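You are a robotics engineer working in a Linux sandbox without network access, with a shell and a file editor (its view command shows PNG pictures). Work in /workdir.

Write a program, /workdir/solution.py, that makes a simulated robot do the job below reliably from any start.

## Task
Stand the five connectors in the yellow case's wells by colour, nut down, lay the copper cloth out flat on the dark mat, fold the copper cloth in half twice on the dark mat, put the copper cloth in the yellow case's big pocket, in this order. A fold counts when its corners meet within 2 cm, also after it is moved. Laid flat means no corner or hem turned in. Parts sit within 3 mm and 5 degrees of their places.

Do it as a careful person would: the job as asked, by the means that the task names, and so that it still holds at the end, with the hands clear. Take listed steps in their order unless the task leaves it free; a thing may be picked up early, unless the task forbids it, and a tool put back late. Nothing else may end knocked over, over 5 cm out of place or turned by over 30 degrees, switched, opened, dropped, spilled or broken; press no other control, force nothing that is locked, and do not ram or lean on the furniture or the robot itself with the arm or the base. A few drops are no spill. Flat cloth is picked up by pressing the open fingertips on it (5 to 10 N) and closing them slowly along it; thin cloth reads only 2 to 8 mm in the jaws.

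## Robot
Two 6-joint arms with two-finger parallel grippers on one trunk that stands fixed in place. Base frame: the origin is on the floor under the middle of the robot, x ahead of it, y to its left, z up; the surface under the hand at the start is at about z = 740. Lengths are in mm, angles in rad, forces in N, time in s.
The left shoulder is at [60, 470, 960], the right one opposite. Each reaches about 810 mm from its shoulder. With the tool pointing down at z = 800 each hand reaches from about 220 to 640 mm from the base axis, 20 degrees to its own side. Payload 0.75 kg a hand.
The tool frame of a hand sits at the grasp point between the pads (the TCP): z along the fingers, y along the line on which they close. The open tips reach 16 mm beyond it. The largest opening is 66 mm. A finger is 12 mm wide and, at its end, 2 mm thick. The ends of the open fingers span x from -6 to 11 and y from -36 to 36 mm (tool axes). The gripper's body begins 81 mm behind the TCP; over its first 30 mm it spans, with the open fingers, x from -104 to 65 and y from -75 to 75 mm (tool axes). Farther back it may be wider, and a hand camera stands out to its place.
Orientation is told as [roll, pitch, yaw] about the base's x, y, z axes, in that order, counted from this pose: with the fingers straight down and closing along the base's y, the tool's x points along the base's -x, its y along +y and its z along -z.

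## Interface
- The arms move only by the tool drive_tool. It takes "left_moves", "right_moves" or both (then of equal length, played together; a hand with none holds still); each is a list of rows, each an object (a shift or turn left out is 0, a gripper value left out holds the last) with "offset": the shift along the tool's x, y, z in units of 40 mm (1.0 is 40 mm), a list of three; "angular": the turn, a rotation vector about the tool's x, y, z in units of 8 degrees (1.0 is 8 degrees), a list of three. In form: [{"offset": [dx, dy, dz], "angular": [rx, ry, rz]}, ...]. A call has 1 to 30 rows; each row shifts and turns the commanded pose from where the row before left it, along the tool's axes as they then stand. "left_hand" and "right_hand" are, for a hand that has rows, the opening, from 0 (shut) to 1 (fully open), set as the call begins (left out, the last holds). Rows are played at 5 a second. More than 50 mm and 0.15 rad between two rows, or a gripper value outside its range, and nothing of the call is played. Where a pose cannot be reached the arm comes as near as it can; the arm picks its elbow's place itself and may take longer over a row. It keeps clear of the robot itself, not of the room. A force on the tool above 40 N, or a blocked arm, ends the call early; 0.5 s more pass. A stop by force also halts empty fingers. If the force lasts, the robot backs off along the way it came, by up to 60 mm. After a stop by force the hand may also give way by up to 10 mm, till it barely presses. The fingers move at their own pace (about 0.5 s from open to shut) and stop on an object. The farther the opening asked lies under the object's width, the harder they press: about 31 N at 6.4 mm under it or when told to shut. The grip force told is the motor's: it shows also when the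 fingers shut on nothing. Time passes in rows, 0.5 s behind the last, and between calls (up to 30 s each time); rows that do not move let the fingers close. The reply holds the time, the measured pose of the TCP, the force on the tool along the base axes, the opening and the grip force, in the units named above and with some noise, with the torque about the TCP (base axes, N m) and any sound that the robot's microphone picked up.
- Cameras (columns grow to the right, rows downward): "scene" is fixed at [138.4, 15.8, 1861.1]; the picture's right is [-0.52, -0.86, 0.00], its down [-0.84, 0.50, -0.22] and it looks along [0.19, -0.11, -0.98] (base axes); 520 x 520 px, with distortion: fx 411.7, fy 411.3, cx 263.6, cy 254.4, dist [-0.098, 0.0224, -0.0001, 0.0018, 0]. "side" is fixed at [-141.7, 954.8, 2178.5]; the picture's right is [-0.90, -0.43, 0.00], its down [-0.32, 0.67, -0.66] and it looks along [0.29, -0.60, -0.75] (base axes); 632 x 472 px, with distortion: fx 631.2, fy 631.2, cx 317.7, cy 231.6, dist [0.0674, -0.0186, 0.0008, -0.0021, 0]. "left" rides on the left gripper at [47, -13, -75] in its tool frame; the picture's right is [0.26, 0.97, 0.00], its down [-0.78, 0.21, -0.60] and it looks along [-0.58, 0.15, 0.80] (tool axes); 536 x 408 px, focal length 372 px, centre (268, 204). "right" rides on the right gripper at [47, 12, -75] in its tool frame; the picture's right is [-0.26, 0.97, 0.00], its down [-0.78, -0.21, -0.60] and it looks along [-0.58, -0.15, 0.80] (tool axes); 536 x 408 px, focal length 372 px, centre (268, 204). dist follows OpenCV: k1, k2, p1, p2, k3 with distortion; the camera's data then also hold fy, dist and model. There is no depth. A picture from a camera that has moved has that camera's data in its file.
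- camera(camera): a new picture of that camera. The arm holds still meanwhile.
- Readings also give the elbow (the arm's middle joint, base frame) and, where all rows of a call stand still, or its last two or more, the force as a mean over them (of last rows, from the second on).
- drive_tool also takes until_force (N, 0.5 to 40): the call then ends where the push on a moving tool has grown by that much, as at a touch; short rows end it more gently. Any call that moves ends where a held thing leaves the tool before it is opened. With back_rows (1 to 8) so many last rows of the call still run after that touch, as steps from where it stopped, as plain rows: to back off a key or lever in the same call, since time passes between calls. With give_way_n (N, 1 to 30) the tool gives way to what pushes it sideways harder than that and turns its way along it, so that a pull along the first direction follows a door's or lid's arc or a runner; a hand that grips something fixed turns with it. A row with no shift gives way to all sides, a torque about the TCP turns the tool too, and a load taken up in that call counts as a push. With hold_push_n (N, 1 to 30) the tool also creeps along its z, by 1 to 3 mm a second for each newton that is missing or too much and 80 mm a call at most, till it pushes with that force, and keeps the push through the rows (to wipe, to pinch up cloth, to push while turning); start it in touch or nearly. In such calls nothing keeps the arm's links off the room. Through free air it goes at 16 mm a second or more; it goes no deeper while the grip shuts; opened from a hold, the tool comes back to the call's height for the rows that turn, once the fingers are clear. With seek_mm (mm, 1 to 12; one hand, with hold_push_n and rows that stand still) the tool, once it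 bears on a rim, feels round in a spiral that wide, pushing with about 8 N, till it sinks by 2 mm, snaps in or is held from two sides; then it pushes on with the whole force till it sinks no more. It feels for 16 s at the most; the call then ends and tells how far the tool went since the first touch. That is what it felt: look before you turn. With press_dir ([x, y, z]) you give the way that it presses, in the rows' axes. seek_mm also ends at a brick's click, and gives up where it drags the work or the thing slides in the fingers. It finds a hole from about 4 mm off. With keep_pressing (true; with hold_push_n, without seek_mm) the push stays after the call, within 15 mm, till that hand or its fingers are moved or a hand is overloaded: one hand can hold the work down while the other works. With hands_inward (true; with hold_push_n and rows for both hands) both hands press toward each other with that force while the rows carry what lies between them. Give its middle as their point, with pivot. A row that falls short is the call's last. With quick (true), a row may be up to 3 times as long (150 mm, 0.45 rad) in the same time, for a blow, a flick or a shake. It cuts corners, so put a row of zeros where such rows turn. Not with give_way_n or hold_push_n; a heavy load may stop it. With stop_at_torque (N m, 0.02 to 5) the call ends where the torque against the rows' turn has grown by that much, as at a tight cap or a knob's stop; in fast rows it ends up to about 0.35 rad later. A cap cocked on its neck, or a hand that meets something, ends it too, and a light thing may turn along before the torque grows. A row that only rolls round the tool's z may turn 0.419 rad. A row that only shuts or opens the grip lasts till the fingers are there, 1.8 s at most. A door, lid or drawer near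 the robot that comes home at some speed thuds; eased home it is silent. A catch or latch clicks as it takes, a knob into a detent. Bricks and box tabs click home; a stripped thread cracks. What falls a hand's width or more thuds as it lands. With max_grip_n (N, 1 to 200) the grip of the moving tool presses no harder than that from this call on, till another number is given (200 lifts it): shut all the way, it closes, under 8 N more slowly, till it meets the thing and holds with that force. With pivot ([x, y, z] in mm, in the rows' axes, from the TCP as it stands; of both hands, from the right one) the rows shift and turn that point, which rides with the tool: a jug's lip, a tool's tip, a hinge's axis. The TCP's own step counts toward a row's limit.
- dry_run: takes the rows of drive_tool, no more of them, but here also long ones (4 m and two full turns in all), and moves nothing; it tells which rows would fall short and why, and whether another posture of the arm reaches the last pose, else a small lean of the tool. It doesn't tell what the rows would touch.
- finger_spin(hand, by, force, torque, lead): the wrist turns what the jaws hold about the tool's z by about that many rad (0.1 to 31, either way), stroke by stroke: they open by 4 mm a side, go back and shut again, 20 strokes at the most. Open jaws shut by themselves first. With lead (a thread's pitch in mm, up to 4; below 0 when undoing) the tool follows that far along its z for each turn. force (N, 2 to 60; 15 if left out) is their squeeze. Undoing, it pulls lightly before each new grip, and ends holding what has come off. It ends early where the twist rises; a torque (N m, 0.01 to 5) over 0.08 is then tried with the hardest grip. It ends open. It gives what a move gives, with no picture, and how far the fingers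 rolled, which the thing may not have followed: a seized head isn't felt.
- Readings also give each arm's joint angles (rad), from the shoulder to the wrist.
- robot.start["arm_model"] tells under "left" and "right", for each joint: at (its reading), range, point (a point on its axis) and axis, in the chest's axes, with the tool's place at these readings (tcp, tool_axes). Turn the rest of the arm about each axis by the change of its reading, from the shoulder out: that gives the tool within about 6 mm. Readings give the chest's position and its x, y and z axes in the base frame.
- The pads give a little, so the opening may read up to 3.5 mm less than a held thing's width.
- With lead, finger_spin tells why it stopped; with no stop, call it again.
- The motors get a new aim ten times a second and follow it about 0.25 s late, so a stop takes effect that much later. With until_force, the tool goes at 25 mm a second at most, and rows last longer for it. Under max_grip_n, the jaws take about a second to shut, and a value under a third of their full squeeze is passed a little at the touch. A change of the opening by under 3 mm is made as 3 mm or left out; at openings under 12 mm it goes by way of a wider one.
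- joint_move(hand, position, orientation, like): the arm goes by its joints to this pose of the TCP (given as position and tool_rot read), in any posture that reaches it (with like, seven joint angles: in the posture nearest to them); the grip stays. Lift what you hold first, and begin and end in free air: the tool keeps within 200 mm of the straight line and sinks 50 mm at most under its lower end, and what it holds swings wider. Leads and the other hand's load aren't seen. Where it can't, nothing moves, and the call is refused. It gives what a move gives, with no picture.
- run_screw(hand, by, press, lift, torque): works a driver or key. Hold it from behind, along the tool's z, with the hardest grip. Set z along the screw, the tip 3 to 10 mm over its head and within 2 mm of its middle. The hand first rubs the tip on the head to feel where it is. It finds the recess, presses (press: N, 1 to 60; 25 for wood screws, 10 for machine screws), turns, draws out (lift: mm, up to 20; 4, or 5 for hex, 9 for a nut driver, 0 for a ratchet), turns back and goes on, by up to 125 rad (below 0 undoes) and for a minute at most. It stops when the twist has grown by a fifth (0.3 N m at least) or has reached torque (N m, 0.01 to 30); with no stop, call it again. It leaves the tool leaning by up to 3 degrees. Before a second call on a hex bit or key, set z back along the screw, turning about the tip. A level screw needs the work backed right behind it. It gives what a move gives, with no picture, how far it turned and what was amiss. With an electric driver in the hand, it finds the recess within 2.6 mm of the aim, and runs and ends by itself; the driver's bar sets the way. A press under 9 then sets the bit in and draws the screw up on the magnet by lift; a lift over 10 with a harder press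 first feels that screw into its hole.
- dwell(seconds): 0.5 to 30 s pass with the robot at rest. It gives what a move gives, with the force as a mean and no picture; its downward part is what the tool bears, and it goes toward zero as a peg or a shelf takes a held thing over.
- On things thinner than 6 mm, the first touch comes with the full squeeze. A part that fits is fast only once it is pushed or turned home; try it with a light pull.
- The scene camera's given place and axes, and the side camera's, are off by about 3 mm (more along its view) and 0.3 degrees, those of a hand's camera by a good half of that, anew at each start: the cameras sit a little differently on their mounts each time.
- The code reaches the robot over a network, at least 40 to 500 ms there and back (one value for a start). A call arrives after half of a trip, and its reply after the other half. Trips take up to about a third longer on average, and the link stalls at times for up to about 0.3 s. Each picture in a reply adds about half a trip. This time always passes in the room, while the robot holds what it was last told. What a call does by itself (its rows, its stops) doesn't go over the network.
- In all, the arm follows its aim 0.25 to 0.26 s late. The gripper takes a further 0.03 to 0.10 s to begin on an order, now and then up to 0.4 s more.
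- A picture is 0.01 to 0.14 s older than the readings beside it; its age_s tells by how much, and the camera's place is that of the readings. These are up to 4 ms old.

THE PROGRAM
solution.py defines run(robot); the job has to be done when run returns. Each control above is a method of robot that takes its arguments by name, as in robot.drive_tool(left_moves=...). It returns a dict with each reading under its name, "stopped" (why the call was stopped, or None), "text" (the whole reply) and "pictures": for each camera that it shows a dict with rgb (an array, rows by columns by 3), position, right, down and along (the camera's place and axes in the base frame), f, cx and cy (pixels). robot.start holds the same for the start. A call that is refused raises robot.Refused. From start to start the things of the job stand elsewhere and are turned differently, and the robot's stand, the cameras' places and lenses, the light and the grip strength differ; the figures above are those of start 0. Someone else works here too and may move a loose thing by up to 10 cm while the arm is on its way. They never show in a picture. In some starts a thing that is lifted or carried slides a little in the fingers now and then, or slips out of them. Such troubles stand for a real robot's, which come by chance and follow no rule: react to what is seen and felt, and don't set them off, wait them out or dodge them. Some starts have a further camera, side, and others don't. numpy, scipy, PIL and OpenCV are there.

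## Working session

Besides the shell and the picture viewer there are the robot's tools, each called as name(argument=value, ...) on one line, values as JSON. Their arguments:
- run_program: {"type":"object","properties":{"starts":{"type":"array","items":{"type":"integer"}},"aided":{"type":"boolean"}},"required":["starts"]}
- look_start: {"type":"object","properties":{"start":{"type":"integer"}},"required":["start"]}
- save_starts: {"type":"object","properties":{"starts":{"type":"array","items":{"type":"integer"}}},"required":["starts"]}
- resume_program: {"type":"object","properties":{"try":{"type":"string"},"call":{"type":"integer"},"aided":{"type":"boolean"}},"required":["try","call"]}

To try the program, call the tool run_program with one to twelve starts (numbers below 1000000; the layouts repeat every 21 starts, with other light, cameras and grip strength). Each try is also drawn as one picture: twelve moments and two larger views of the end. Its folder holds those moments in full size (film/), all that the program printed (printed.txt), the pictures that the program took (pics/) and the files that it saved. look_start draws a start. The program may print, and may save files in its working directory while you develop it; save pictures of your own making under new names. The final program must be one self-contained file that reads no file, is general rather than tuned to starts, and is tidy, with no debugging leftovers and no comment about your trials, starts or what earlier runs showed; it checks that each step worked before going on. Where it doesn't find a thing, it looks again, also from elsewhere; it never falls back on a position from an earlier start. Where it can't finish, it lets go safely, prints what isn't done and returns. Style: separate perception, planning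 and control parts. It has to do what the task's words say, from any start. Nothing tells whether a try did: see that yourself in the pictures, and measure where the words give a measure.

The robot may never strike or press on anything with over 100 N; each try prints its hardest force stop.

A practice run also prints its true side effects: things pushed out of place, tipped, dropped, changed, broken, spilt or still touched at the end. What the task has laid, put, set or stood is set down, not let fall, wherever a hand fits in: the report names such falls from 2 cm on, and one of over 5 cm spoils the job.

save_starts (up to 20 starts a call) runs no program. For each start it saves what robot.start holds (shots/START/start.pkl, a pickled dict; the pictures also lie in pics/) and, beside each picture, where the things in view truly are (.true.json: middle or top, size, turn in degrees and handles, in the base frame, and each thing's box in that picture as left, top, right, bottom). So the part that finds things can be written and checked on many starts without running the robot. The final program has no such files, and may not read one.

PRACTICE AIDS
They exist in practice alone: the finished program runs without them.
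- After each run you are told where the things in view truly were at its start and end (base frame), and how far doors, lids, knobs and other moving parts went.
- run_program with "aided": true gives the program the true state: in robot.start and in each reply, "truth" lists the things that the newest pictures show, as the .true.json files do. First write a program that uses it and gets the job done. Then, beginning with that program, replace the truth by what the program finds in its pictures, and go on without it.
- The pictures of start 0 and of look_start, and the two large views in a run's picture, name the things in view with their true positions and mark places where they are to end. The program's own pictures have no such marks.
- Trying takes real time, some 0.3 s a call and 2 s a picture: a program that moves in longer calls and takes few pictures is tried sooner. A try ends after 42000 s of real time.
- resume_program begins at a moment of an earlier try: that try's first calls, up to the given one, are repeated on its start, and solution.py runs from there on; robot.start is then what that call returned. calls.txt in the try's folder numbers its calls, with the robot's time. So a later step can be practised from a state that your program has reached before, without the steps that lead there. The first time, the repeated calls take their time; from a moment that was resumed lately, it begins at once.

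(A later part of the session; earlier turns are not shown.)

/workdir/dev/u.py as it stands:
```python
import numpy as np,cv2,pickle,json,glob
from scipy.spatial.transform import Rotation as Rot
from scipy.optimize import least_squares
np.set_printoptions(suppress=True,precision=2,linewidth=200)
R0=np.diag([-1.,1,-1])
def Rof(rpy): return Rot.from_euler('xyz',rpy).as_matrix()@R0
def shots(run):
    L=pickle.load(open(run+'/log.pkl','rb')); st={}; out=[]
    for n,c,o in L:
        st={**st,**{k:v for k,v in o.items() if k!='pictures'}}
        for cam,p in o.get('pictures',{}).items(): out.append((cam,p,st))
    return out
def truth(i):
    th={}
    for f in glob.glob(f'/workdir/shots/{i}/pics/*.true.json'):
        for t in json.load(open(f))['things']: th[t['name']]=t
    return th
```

```bash
cd /workdir/dev; cat > vis0.py <<'E'
from u import *
from scipy.ndimage import map_coordinates
SLATE,WOOD,YELLOW,RED,ORANGE,BLUE,GREEN,WHITE,DARK,COPPER=range(10)
CHROMA={SLATE:(-.10,-.10),WOOD:(.27,.42),YELLOW:(.26,1.45),RED:(1.3,.05),ORANGE:(.8,.95),BLUE:(-.7,-.7),GREEN:(-.95,.55),COPPER:(.5,.48)}
class View:
    def __init__(s,p):
        s.rgb=p['rgb'].astype(np.float32); s.f=p['f']; s.c=np.array([p['cx'],p['cy']])-.5
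        M=np.array([p['right'],p['down'],p['along']]); s.rot=Rot.from_matrix(M).as_matrix(); s.eye=np.array(p['position'],float)
        L=np.log(cv2.GaussianBlur(s.rgb,(0,0),.7)+4); ab=np.dstack([L[...,0]-L[...,1],L[...,1]-L[...,2]])
        ks=list(CHROMA); d=np.stack([((ab-CHROMA[k])**2).sum(-1) for k in ks]); lab=np.array(ks)[d.argmin(0)]
        V=np.exp(L.max(-1))-4
        lab[(lab==SLATE)&(V>105)]=WHITE; lab[V<36]=DARK
        s.lab=lab
    def project(s,P,pose=None):
        rot,eye=pose or (s.rot,s.eye); c=(P-eye)@rot.T
        return c[:,:2]/np.maximum(c[:,2:],1)*s.f+s.c
    def at(s,uv):
        u=np.rint(uv).astype(int); H,W=s.lab.shape
        ok=(u[...,0]>=0)&(u[...,0]<W)&(u[...,1]>=0)&(u[...,1]<H)
        return np.where(ok,s.lab[np.clip(u[...,1],0,H-1),np.clip(u[...,0],0,W-1)],-1)
def bits(*k): return sum(1<<i for i in k)
def seg(a,b,n,ins,outs):
    a,b=np.array(a,float),np.array(b,float); t=np.linspace(.04,.96,n)[:,None]; d=(b-a)/np.linalg.norm(b-a)
    return a+t*(b-a),np.tile(d,(n,1)),np.full(n,ins),np.full(n,outs)
def circ(c,r,n,ins,outs):
    t=np.arange(n)*2*np.pi/n; return np.array(c)+r*np.c_[np.cos(t),np.sin(t),0*t],np.c_[-np.sin(t),np.cos(t),0*t],np.full(n,ins),np.full(n,outs)
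def model(mat,case,g):
    E=[]
    cs=[np.r_[mat+205*np.array(k),742] for k in((-1,-1),(1,-1),(1,1),(-1,1))]
    for i in range(4): E.append(seg(cs[i],cs[(i+1)%4],40,bits(SLATE),bits(WOOD)))
    for i,k in enumerate((GREEN,WHITE,BLUE,ORANGE,RED)):
        c=np.r_[case+[g[5],g[i]],g[6]]
        E.append(circ(c,g[7],20,bits(k),bits(SLATE,DARK))); E.append(circ(c,g[8],12,bits(SLATE,DARK),bits(k)))
    cs=[np.r_[case+np.array(k)*[145-g[9],113-g[9]],774] for k in((-1,-1),(1,-1),(1,1),(-1,1))]
    for i in range(4): E.append(seg(cs[i],cs[(i+1)%4],30,bits(YELLOW),bits(WOOD,SLATE)))
    return [np.concatenate(x) for x in zip(*E)],np.concatenate([np.full(len(e[0]),i) for i,e in enumerate(E)])
def visible(P,T,idx,eye):
    out=np.cross(T,[0,0,1.]); return (idx<14)|(((eye-P)*out).sum(1)<-5)
def normals(v,P,T,pose):
    u=v.project(P,pose); o=v.project(P+np.cross(T,[0,0,1.]),pose)-u; t=v.project(P+T,pose)-u
    n=np.c_[t[:,1],-t[:,0]]; n/=np.linalg.norm(n,axis=1)[:,None]+1e-9
    return u,n*np.sign((n*o).sum(1))[:,None]
def search(v,u,n,ins,outs,r):
    s=np.arange(-r-3,r+3.01,.5); q=u[:,None]+s[None,:,None]*n[:,None]
    lab=v.at(q); b=np.where(lab>=0,1<<np.maximum(lab,0),0)
    col=np.stack([map_coordinates(v.rgb[...,c],[q[...,1],q[...,0]],order=1,mode='nearest') for c in range(3)],-1)
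    g=np.linalg.norm(col[:,2:]-col[:,:-2],axis=-1); g=np.pad(g,((0,0),(1,1)))
    ok=np.zeros(g.shape,bool); ok[:,5:-5]=((b[:,:-10]&ins[:,None])>0)&((b[:,10:]&outs[:,None])>0)
    near=np.where(ok,np.abs(s),1e9); k=near.argmin(1); good=near.min(1)<1e8
    sc=np.where(ok&(np.abs(s[None]-s[k][:,None])<4),g,-1); k=np.clip(sc.argmax(1),3,len(s)-4); i=np.arange(len(u))[:,None]; w=k[:,None]+np.arange(-3,4)
    ww=np.maximum(g[i,w]-.3*g[i,k[:,None]],0); off=(ww*s[w]).sum(1)/(ww.sum(1)+1e-9)
    return good,u+off[:,None]*n
def nudge(pose,x): return pose[0]@Rot.from_rotvec(x[:3]).as_matrix().T,pose[1]+x[3:]
def fit(v,mod,idx):
    P,T,ins,outs=mod; base=(v.rot,v.eye); keep=visible(P,T,idx,v.eye)&((P-v.eye)@v.rot[2]>20)
    best=(-1,None)
    for a in np.radians(np.arange(-7,7.1,.6)):
        for b in np.radians(np.arange(-7,7.1,.6)):
            x=np.r_[v.rot.T@[a,b,0],0,0,0]; u,n=normals(v,P[keep],T[keep],nudge(base,x))
            li,lo=v.at(u-4*n),v.at(u+4*n); sc=(((1<<np.maximum(li,0))&ins[keep]>0)&((1<<np.maximum(lo,0))&outs[keep]>0)&(li>=0)&(lo>=0)).sum()-30*np.hypot(a,b)
            if sc>best[0]: best=(sc,x)
    x=best[1]
    if x is None: return None
    for r,sc in((25,6),(18,4),(10,2),(5,1),(3,.5)):
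        u,n=normals(v,P,T,nudge(base,x)); good,q=search(v,u,n,ins,outs,r); good&=keep
        if good.sum()<8: return None
        f=lambda x:np.r_[((v.project(P[good],nudge(base,x))-q[good])*n[good]).sum(1),x[:3]/.1*sc,x[3:]/15*sc]
        res=least_squares(f,x,loss='cauchy',f_scale=sc,x_scale=[.01]*3+[2]*3); x=res.x
    return x,good,q,n,res
if __name__=='__main__':
    g=np.array([-87.4,-44.5,2.6,43.6,85,-113.5,773,18,12,0.])
    out=[]
    for run,i in(('004_start0',0),('004_start3',3)):
        t=truth(i); mat=np.array(t['dark mat']['top'][:2]); case=np.array(t['yellow case']['centre'][:2]); mod,idx=model(mat,case,g)
        for cam,p,st in shots('../runs/'+run):
            if cam not in('left','right'): continue
            v=View(p); r=fit(v,mod,idx)
            if r is None: continue
            x,good,q,n,res=r; sd=np.sqrt(np.diag(np.linalg.inv(res.jac.T@res.jac)))*.5
            out.append((i,cam,p,st,x,good,q,n,mat,case))
            print(i,cam[0],good.sum(),'%.2f'%np.median(np.abs(res.fun)),np.degrees(x[:3]),x[3:].round(1),'sd',np.degrees(sd[:3]).max().round(2),sd[3:].max().round(1))
    pickle.dump(out,open('fits.pkl','wb'))
E
time python3 vis0.py
```

```text
0 r 265 0.28 [ 1.92 -0.13 -2.03] [ 0.3  0.5 -1.7] sd 0.12 0.8
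0 l 55 0.10 [-0.36 -0.2   2.22] [0.1 1.8 1.4] sd 1.31 14.2
0 r 197 0.37 [ 2.14 -0.53 -2.45] [ 1.2 -0.8 -3. ] sd 0.12 0.7
0 r 226 0.48 [ 1.79 -0.39 -2.88] [ 1.4  0.4 -2.9] sd 0.08 0.4
0 r 196 0.79 [ 1.66 -0.31 -3.4 ] [ 1.7  0.  -2.1] sd 0.08 0.3
0 r 159 0.87 [ 1.73 -0.28 -3.44] [ 2.  -0.6 -2.1] sd 0.09 0.3
0 r 164 0.58 [ 1.65 -0.2  -3.32] [ 1.6 -0.5 -2.2] sd 0.08 0.2
0 r 159 0.42 [ 1.53 -0.63 -3.33] [ 2.3 -0.3 -3.1] sd 0.08 0.2
0 r 213 0.40 [ 1.46 -0.72 -3.14] [ 0.1  2.  -4.4] sd 0.05 0.2
0 r 217 0.27 [ 1.6  -0.58 -3.13] [-1.8  0.8 -4.4] sd 0.08 0.4
0 r 169 0.62 [ 2.03 -0.23 -3.2 ] [ 2.4 -2.6 -0.7] sd 0.19 0.7
0 r 164 0.50 [ 2.46  0.02 -3.02] [ 1.7 -5.3  2.5] sd 0.44 1.6
0 r 251 0.49 [ 1.47 -0.43 -2.8 ] [ 1.3 -1.3 -3.6] sd 0.11 0.6
0 r 192 0.32 [ 1.92 -0.38 -2.8 ] [ 2.1 -0.2 -3. ] sd 0.1 0.5
0 r 237 0.34 [ 1.92 -0.25 -2.68] [ 0.5  0.6 -2.7] sd 0.09 0.5
0 r 178 0.43 [ 1.35 -0.12 -3.32] [ 0.6  1.3 -1.8] sd 0.07 0.3
0 r 231 0.37 [ 1.63  0.32 -2.84] [ 1.   1.7 -1.9] sd 0.06 0.4
0 r 162 0.13 [ 1.75  0.33 -2.8 ] [-0.3  2.  -3.6] sd 0.07 0.5
0 r 66 0.09 [ 1.88  0.48 -2.59] [ 2.5  0.6 -3.1] sd 0.26 1.9
0 r 61 0.09 [ 1.91  0.66 -2.55] [ 0.7  1.8 -2.8] sd 0.31 1.8
0 r 41 0.08 [ 2.09  0.66 -2.77] [-0.3 -0.4 -1. ] sd 1.28 14.2
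0 r 100 0.17 [ 1.42 -0.51 -2.26] [ 2.  -2.3 -3.8] sd 0.23 1.5
0 r 60 0.23 [ 1.13  0.72 -1.51] [ 8.4 -4.3 -3.6] sd 0.46 2.8
0 r 40 0.29 [-1.11 -1.07 -4.32] [-0.1  6.9  3.1] sd 0.92 3.6
0 r 15 0.17 [-0.23  3.97 -1.83] [-2.4 -7.3 29.9] sd 5.22 13.0
0 r 80 0.33 [ 1.14 -0.86 -2.9 ] [ 3.   1.7 -0.7] sd 0.48 2.7
0 l 8 0.07 [-0.88  0.66  2.41] [-0.  -0.9  0.3] sd 5.68 15.0
0 l 39 0.15 [-0.7  -0.42  3.15] [ 0.4 -0.5  0.8] sd 2.04 14.8
0 l 70 0.06 [-0.32  0.15  2.99] [-4.6 -0.4  6.7] sd 0.74 10.3
0 l 81 0.07 [-0.31  0.41  2.7 ] [-1.7 -1.1  6.2] sd 0.44 3.5
0 l 112 0.09 [-0.2   0.4   2.71] [-2.4 -0.6  5.7] sd 0.17 1.2
0 l 64 0.09 [-0.27 -0.03  2.49] [-0.2  0.9  0.1] sd 1.46 14.6
0 l 52 0.11 [-0.99  0.55  2.52] [-4.2  2.3  2.8] sd 1.37 6.9
3 r 288 0.21 [ 4.71  0.38 -1.11] [-2.8 -3.5  3.8] sd 0.08 0.5
3 l 67 0.06 [ 0.32  0.16 -3.99] [0.9 2.6 2.5] sd 1.53 14.7
3 r 280 0.25 [ 4.65  0.37 -1.58] [-2.6 -3.2  3.3] sd 0.08 0.5
3 r 229 0.31 [ 3.93  0.65 -2.82] [-2.1 -1.1  3.9] sd 0.06 0.4
3 r 184 0.37 [ 3.36  0.46 -3.73] [-0.8 -2.3  2.5] sd 0.07 0.3
3 r 166 0.44 [ 3.45  0.47 -3.91] [ 0.1 -3.6  2.2] sd 0.09 0.3
3 r 150 0.33 [ 3.18  0.65 -4.  ] [-0.5 -2.1  2.1] sd 0.08 0.3
3 r 144 0.45 [ 3.52 -0.1  -3.75] [ 0.1 -3.7  1.2] sd 0.09 0.3
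3 r 288 0.40 [ 3.74 -0.19 -3.21] [-1.2 -1.8  0. ] sd 0.05 0.2
3 r 173 0.30 [ 3.69 -0.2  -3.31] [-1.6 -1.3 -1.1] sd 0.06 0.5
3 r 216 0.46 [ 4.12  0.67 -3.22] [-2.2 -3.2  4.5] sd 0.1 0.5
3 r 149 0.37 [ 4.29 -0.06 -2.93] [-8.4 -3.8  4.3] sd 0.32 1.3
3 r 181 0.29 [ 4.52  0.69 -2.46] [ 0.9 -4.7  2.8] sd 0.18 0.8
3 r 261 0.28 [ 4.37  0.54 -2.4 ] [-1.8 -3.   3.4] sd 0.06 0.4
3 r 276 0.27 [ 4.26  0.96 -2.28] [-3.5 -0.4  4.5] sd 0.07 0.4
3 r 186 0.31 [ 3.47  1.08 -3.84] [-1.8 -0.9  3.1] sd 0.1 0.4
3 r 129 0.17 [ 3.95  2.1  -2.41] [-2.3 -2.2  3.3] sd 0.08 0.7
3 r 136 0.18 [ 4.01  2.17 -2.44] [-1.5 -1.7  1.2] sd 0.06 0.5
3 r 67 0.07 [ 4.24  1.99 -2.  ] [-0.3 -4.6  1.1] sd 0.17 1.6
3 r 49 0.09 [ 3.52  2.44 -2.27] [-0.4  1.1  0.5] sd 1.11 14.4
3 r 43 0.08 [ 3.38  1.84 -3.  ] [0.  0.8 1. ] sd 1.27 14.3
3 r 262 0.32 [ 4.76 -0.02 -1.46] [-1.1 -7.9  1.7] sd 0.08 0.5
3 r 213 0.25 [ 4.91  0.03 -0.56] [ -0.8 -13.    0.8] sd 0.11 0.7
3 r 56 0.21 [ 2.22 -1.3  -4.36] [-1.7 -1.4  7.8] sd 0.78 3.6
3 r 11 0.16 [-0.6   2.66 -1.79] [ -5.2 -12.5  32.3] sd 5.93 15.5
3 r 82 0.22 [ 2.47 -2.64 -3.91] [-1.6 -6.1 -5.2] sd 0.32 1.2
3 r 236 0.34 [ 4.21 -1.53 -1.61] [-1.3 -4.7  0.4] sd 0.1 0.6
3 l 8 0.12 [ 0.39 -1.19 -3.28] [ 0.   0.4 -0.2] sd 5.84 15.0
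3 l 35 0.11 [ 0.4  -0.15 -4.28] [-0.3 -0.7 -0.5] sd 1.66 14.9
3 l 46 0.09 [ 0.91  0.12 -3.99] [-0.1 -2.8  2.2] sd 1.35 14.4
3 l 119 0.05 [ 0.63  0.38 -4.19] [1.4 1.4 4.6] sd 0.16 1.2
3 l 123 0.09 [ 0.51  0.13 -4.21] [1.5 2.7 3.8] sd 0.11 1.0
3 l 94 0.07 [ 0.51  0.47 -4.02] [1.9 1.2 7. ] sd 0.45 3.8
3 l 79 0.07 [ 1.56 -0.38 -4.16] [2.4 1.9 4.7] sd 0.29 1.7
real	0m18.018s
user	0m17.517s
sys	0m0.616s
```

```bash
cd /workdir/dev; cat > t4.py <<'E'
from vis0 import *
F=[f for f in pickle.load(open('fits.pkl','rb')) if f[1]=='right' and f[5].sum()>120]
g0=np.array([-87.4,-44.5,2.6,43.6,85,-113.5,773,18,12,0.,0,0,0,0,0])
for start in (0,3):
  G=[f for f in F if f[0]==start]; V=[View(f[2]) for f in G]
  def res(z):
    g=z[:15]; mod,idx=model(G[0][8],G[0][9],g); P=mod[0].copy(); P[idx>=14,2]+=g[13]; r=[]
    for k,(f,v) in enumerate(zip(G,V)):
        u=v.project(P[f[5]],nudge((v.rot,v.eye),z[15+6*k:21+6*k])); u=(u-v.c)*(1+g[10]/100)+v.c+g[11:13]; 
        rr=((u-v.c)**2).sum(1)/v.f**2; u=(u-v.c)*(1+g[14]/100*rr)[:,None]+v.c
        r.append(((u-f[6][f[5]])*f[7][f[5]]).sum(1))
    return np.concatenate(r)
  z0=np.r_[g0,np.concatenate([f[4] for f in G])]
  o=least_squares(res,z0,loss='cauchy',f_scale=.4,x_scale='jac',max_nfev=25)
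  print(o.x[:15],np.median(np.abs(o.fun)))
E
time python3 t4.py
```

```text
[ -87.09  -44.01    3.1    44.17   85.24 -113.14  772.49   17.52   12.32   -0.12   -0.18    0.16   -0.29   -0.32   -0.1 ] 0.10864207893127097
[ -87.02  -43.92    3.15   44.15   85.13 -113.06  772.85   17.53   12.22   -0.01   -0.41   -0.63    0.08    0.      0.01] 0.10607258839725085
real	0m10.318s
user	0m13.398s
sys	0m0.508s
```

```bash
cd /workdir/dev; sed -i 's/g=np.array(\[-87.4,-44.5,2.6,43.6,85,-113.5,773,18,12,0.\])/g=np.array([-87.05,-43.95,3.1,44.15,85.15,-113.1,772.7,17.52,12.27,0.])/' vis0.py; python3 vis0.py > /dev/null; cat > t5.py <<'E'
from vis0 import *
A=pickle.load(open('fits.pkl','rb'))
J=[0,1,3,4,5,6]
def fk(m,q):
    R=np.eye(3);t=np.zeros(3); ax=[];pt=[]
    for k,j in enumerate(J):
        a=np.array(m['axis'][j]);a/=np.linalg.norm(a);p=np.array(m['point'][j]); ax.append(R@a);pt.append(R@p+t+[0,0,960])
        Q=Rot.from_rotvec(a*(q[k]-m['at'][j])).as_matrix(); t=t+R@(p-Q@p); R=R@Q
    return R@m['tcp']+t+[0,0,960],R@Rot.from_matrix(np.array(m['tool_axes']).T).as_matrix(),np.array(ax),np.array(pt)
g=np.array([-87.05,-43.95,3.1,44.15,85.15,-113.1,772.7,17.52,12.27,0.])
for start in(0,3):
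  for h in('right','left'):
    G=[f for f in A if f[0]==start and f[1]==h and f[5].sum()>(58 if h=='right' else 30)]; V=[View(f[2]) for f in G]
    mod,idx=model(G[0][8],G[0][9],g); m=G[0][3]['arm_model'][h]
    Q=[np.array(f[3][h+'_joint angles'])[J] for f in G]; K=[fk(m,q) for q in Q]
    print(start,h,'fk err',np.abs([k[0]-f[3][h+'_position'] for k,f in zip(K,G)]).max(0))
    def twist(k,v,f,z):
        p,R,ax,pt=k; 
        tau=np.array([np.cross(p-pt[j],[0,0,-1])@ax[j]/500 for j in range(6)])
        dq=z[:6]+z[15:21]*tau
        w=dq@ax+R@z[6:9]; d=sum(dq[j]*np.cross(ax[j],v.eye-pt[j]) for j in range(6))+R@z[9:12]+z[12:15]
        return np.r_[w,d]
    for name,sd in(('joints',[.1]*6+[1e-6]*15),('j+tool',[.1]*6+[.005]*3+[3]*3+[1e-6]*9),('j+tool+base',[.1]*6+[.05]*3+[10]*3+[20]*3+[1e-6]*6),('j+tool+base+sag',[.1]*6+[.05]*3+[10]*3+[20]*3+[.05]*6)):
        sd=np.array(sd)
        def res(y):
            z=y*sd; r=[y*.5]
            for f,v,k in zip(G,V,K):
                u=v.project(mod[0][f[5]],nudge((v.rot,v.eye),twist(k,v,f,z))); r.append(((u-f[6][f[5]])*f[7][f[5]]).sum(1)*.2)
            return np.concatenate(r)
        o=least_squares(res,np.zeros(21),loss='soft_l1',f_scale=.5); z=o.x*sd
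        print('  ',name,'px %.2f'%(np.median(np.abs(o.fun))*5),np.degrees(z[:6]),np.degrees(z[6:9]),z[9:15].round(1),np.degrees(z[15:]))
    if h=='right':
      for f,v,k,q in zip(G,V,K,Q):
        if f[5].sum()>150:
            e=f[4]-twist(k,v,f,z); print('      ',np.degrees(e[:3]),e[3:].round(1),q)
E
time python3 t5.py
```

```text
0 right fk err [0.53 0.49 0.39]
   joints px 0.67 [-0.9   0.14  0.3   1.62 -1.15  1.44] [ 0. -0.  0.] [-0. -0. -0. -0. -0.  0.] [-0. -0. -0.  0. -0.  0.]
   j+tool px 0.33 [-0.66 -0.2   0.28  1.59 -0.84  1.43] [-0.18 -0.18  0.14] [-0.8 -1.6  3.1  0.  -0.   0. ] [ 0.  0.  0.  0. -0.  0.]
   j+tool+base px 0.21 [-0.6  -0.04  0.03  1.7  -0.86  1.04] [ 0.   -0.11  0.53] [-1.4 -0.2  2.9 -1.6 -1.8 -0.3] [-0. -0. -0. -0.  0.  0.]
   j+tool+base+sag px 0.20 [-0.58 -0.04  0.03  1.68 -0.85  0.79] [-0.01 -0.08  0.83] [-1.6 -0.   2.6 -1.8 -1.9 -0.7] [-0.   -0.01 -0.07 -1.56  0.06 -0.  ]
       [-0.08 -0.06  0.01] [-0.6  0.6 -0.1] [ 0.45 -0.47  1.98 -0.    1.64  0.45]
       [ 0.03 -0.04  0.04] [-0.3 -0.1 -0. ] [ 0.28 -0.34  2.11  0.    1.36  0.29]
       [-0.01 -0.06  0.04] [-0.1 -0.1 -0.3] [ 0.37 -0.21  2.28  0.    1.07  0.38]
       [0.03 0.05 0.03] [ 0.1 -0.1 -0. ] [ 0.37 -0.02  2.36  0.    0.8   0.37]
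       [0.04 0.06 0.03] [ 0.2 -0.1  0. ] [0.36 0.06 2.36 0.   0.73 0.36]
       [0.06 0.02 0.08] [ 0.1 -0.2 -0.1] [0.47 0.1  2.31 0.   0.74 0.48]
       [0.06 0.06 0.04] [ 0.1 -0.3  0.1] [ 0.2  -0.02  2.37  0.    0.79  0.19]
       [-0.12 -0.05 -0.02] [-0.2  0.7 -0.1] [ 0.19 -0.14  2.31  0.    0.99 -0.5 ]
       [0.06 0.   0.01] [ 0.1  0.1 -0.4] [ 0.19 -0.14  2.31  0.    0.98 -1.38]
       [ 0.01 -0.05  0.02] [-0.2 -0.1 -0.3] [ 0.46 -0.07  2.23  0.    0.99  1.15]
       [ 0.07 -0.17  0.05] [-0.3 -0.3 -0.1] [ 0.57 -0.01  2.15  0.    1.01  2.14]
       [0.12 0.   0.02] [ 0.  -0.5 -0.3] [0.25 0.08 1.9  0.09 1.51 0.23]
       [-0.01  0.    0.02] [ 0.3  0.  -0.2] [ 0.33 -0.19  2.16  0.01  1.18  0.31]
       [ 0.02 -0.04  0.03] [-0.4 -0.2 -0.1] [ 0.44 -0.42  2.36 -0.    1.2   0.44]
       [0.04 0.   0.07] [-0.  -0.4 -0. ] [ 0.6  -0.13  2.48 -0.    0.78  0.6 ]
       [-0.08 -0.1   0.01] [-0.3  0.4 -0.8] [ 0.74 -0.04  2.   -0.01  1.19  0.74]
       [-0.03 -0.04  0.03] [-0.2  0.  -0.4] [ 0.74 -0.04  2.   -0.    1.19 -0.04]
0 left fk err [0.2  0.4  0.59]
   joints px 0.51 [-0.33 -0.81  0.38  0.68  0.22  2.28] [-0. -0.  0.] [-0. -0.  0.  0. -0. -0.] [0. 0. 0. 0. 0. 0.]
   j+tool px 0.22 [-0.17 -0.23  0.61  0.54 -0.42  2.47] [ 0.01  0.05 -0.01] [ 0.1  0.  -7.4 -0.   0.   0. ] [-0.  0.  0. -0.  0.  0.]
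   j+tool+base px 0.18 [ 0.04  0.05  0.94  0.62 -0.82  2.24] [-0.06 -0.02 -0.41] [ 0.8 -2.4 -5.   3.8  2.2  6.8] [ 0.  0.  0. -0.  0.  0.]
   j+tool+base+sag px 0.16 [-0.04 -0.24  0.94  0.63 -0.85  2.2 ] [-0.12  0.01 -0.38] [ 0.2 -2.7 -3.1  3.   2.   7.5] [-0.    0.12  0.21 -0.27  0.22 -0.  ]
3 right fk err [0.52 0.49 0.69]
   joints px 1.35 [-1.82 -0.62  0.73  4.11 -1.01 -0.48] [0. 0. 0.] [ 0. -0. -0. -0.  0. -0.] [ 0.  0. -0.  0. -0.  0.]
   j+tool px 0.69 [-1.3  -0.55  0.09  4.14 -0.39 -0.74] [-0.25 -0.28  0.29] [ 1.7 -5.   3.6 -0.  -0.   0. ] [ 0.  0. -0.  0. -0.  0.]
   j+tool+base px 0.23 [-1.54  0.06 -0.78  4.37 -0.58 -0.89] [0.02 0.19 0.12] [-1.1 -2.9  0.3 -7.8 -3.4 -2.6] [-0. -0. -0. -0.  0.  0.]
   j+tool+base+sag px 0.22 [-1.5   0.3  -0.79  4.37 -0.52 -0.48] [ 0.01  0.22 -0.26] [-1.2 -3.2 -0.5 -8.1 -3.7 -3.1] [ 0.   -0.26 -0.22 -0.18 -0.05 -0.  ]
       [0.09 0.1  0.  ] [ 0.8 -0.7  0.1] [ 0.27 -0.38  2.04 -0.    1.5   0.27]
       [0.13 0.11 0.02] [ 0.7 -0.6 -0.1] [ 0.28 -0.33  2.11 -0.    1.36  0.28]
       [-0.06  0.03 -0.  ] [0.  0.4 0.2] [ 0.37 -0.2   2.27 -0.    1.07  0.38]
       [0.15 0.17 0.05] [ 0.4 -0.6  0.4] [ 0.37 -0.02  2.36 -0.01  0.8   0.38]
       [0.18 0.21 0.05] [ 0.4 -0.4  0.6] [ 0.36  0.06  2.36 -0.01  0.72  0.36]
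       [0.15 0.17 0.02] [ 0.4 -0.5  0.5] [ 0.47  0.11  2.3  -0.01  0.73  0.48]
       [0.16 0.11 0.01] [ 0.4 -0.6  0.1] [ 0.2  -0.14  2.31  0.    0.98 -0.5 ]
       [0.23 0.24 0.02] [ 1. -1.  0.] [ 0.19 -0.14  2.31 -0.    0.98 -1.37]
       [-0.03  0.13 -0.06] [ 0.7  0.1 -0.2] [ 0.46 -0.07  2.22  0.    1.    1.15]
       [0.14 0.14 0.03] [ 0.5 -0.8  0.2] [0.26 0.08 1.9  0.09 1.51 0.24]
       [0.1  0.13 0.04] [ 0.6 -0.7  0.2] [ 0.33 -0.19  2.16  0.    1.18  0.33]
       [0.1  0.05 0.04] [ 0.2 -0.5  0.4] [ 0.43 -0.43  2.37 -0.    1.2   0.43]
       [0.27 0.13 0.02] [ 0.5 -1.   0.8] [ 0.6  -0.13  2.49 -0.01  0.77  0.6 ]
       [-0.02  0.19  0.02] [ 1.2  0.  -0.2] [0.17 0.27 1.45 0.06 1.77 0.16]
       [ 0.02  0.22 -0.06] [ 1.6  0.3 -0.5] [0.14 0.73 0.75 0.08 2.18 0.16]
       [0.04 0.1  0.01] [ 0.9 -0.4 -0.5] [-0.13 -0.37  2.16  0.01  1.35 -0.14]
3 left fk err [0.3  0.35 0.59]
   joints px 0.42 [ 0.47 -0.07 -0.24 -0.52  0.64 -3.83] [0. 0. 0.] [-0. -0.  0.  0. -0. -0.] [ 0. -0.  0.  0.  0.  0.]
   j+tool px 0.16 [ 0.11  0.11 -0.6  -0.5   0.95 -3.96] [0.2  0.14 0.02] [-0.1 -2.1 -1.2 -0.  -0.  -0. ] [ 0. -0. -0. -0.  0.  0.]
   j+tool+base px 0.13 [ 0.02 -0.21 -0.38 -0.53  1.01 -3.39] [0.31 0.19 0.67] [ 0.6  1.1 -2.  -0.4 -3.6 -2. ] [ 0. -0. -0.  0. -0.  0.]
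   j+tool+base+sag px 0.11 [ 0.06 -0.45 -0.14 -0.55  1.1  -3.33] [0.35 0.26 0.7 ] [ 0.4  0.9 -4.   0.1 -3.4 -4.3] [ 0.    0.18 -0.42  0.06 -0.12  0.  ]
real	0m22.445s
user	0m34.299s
sys	0m0.583s
```

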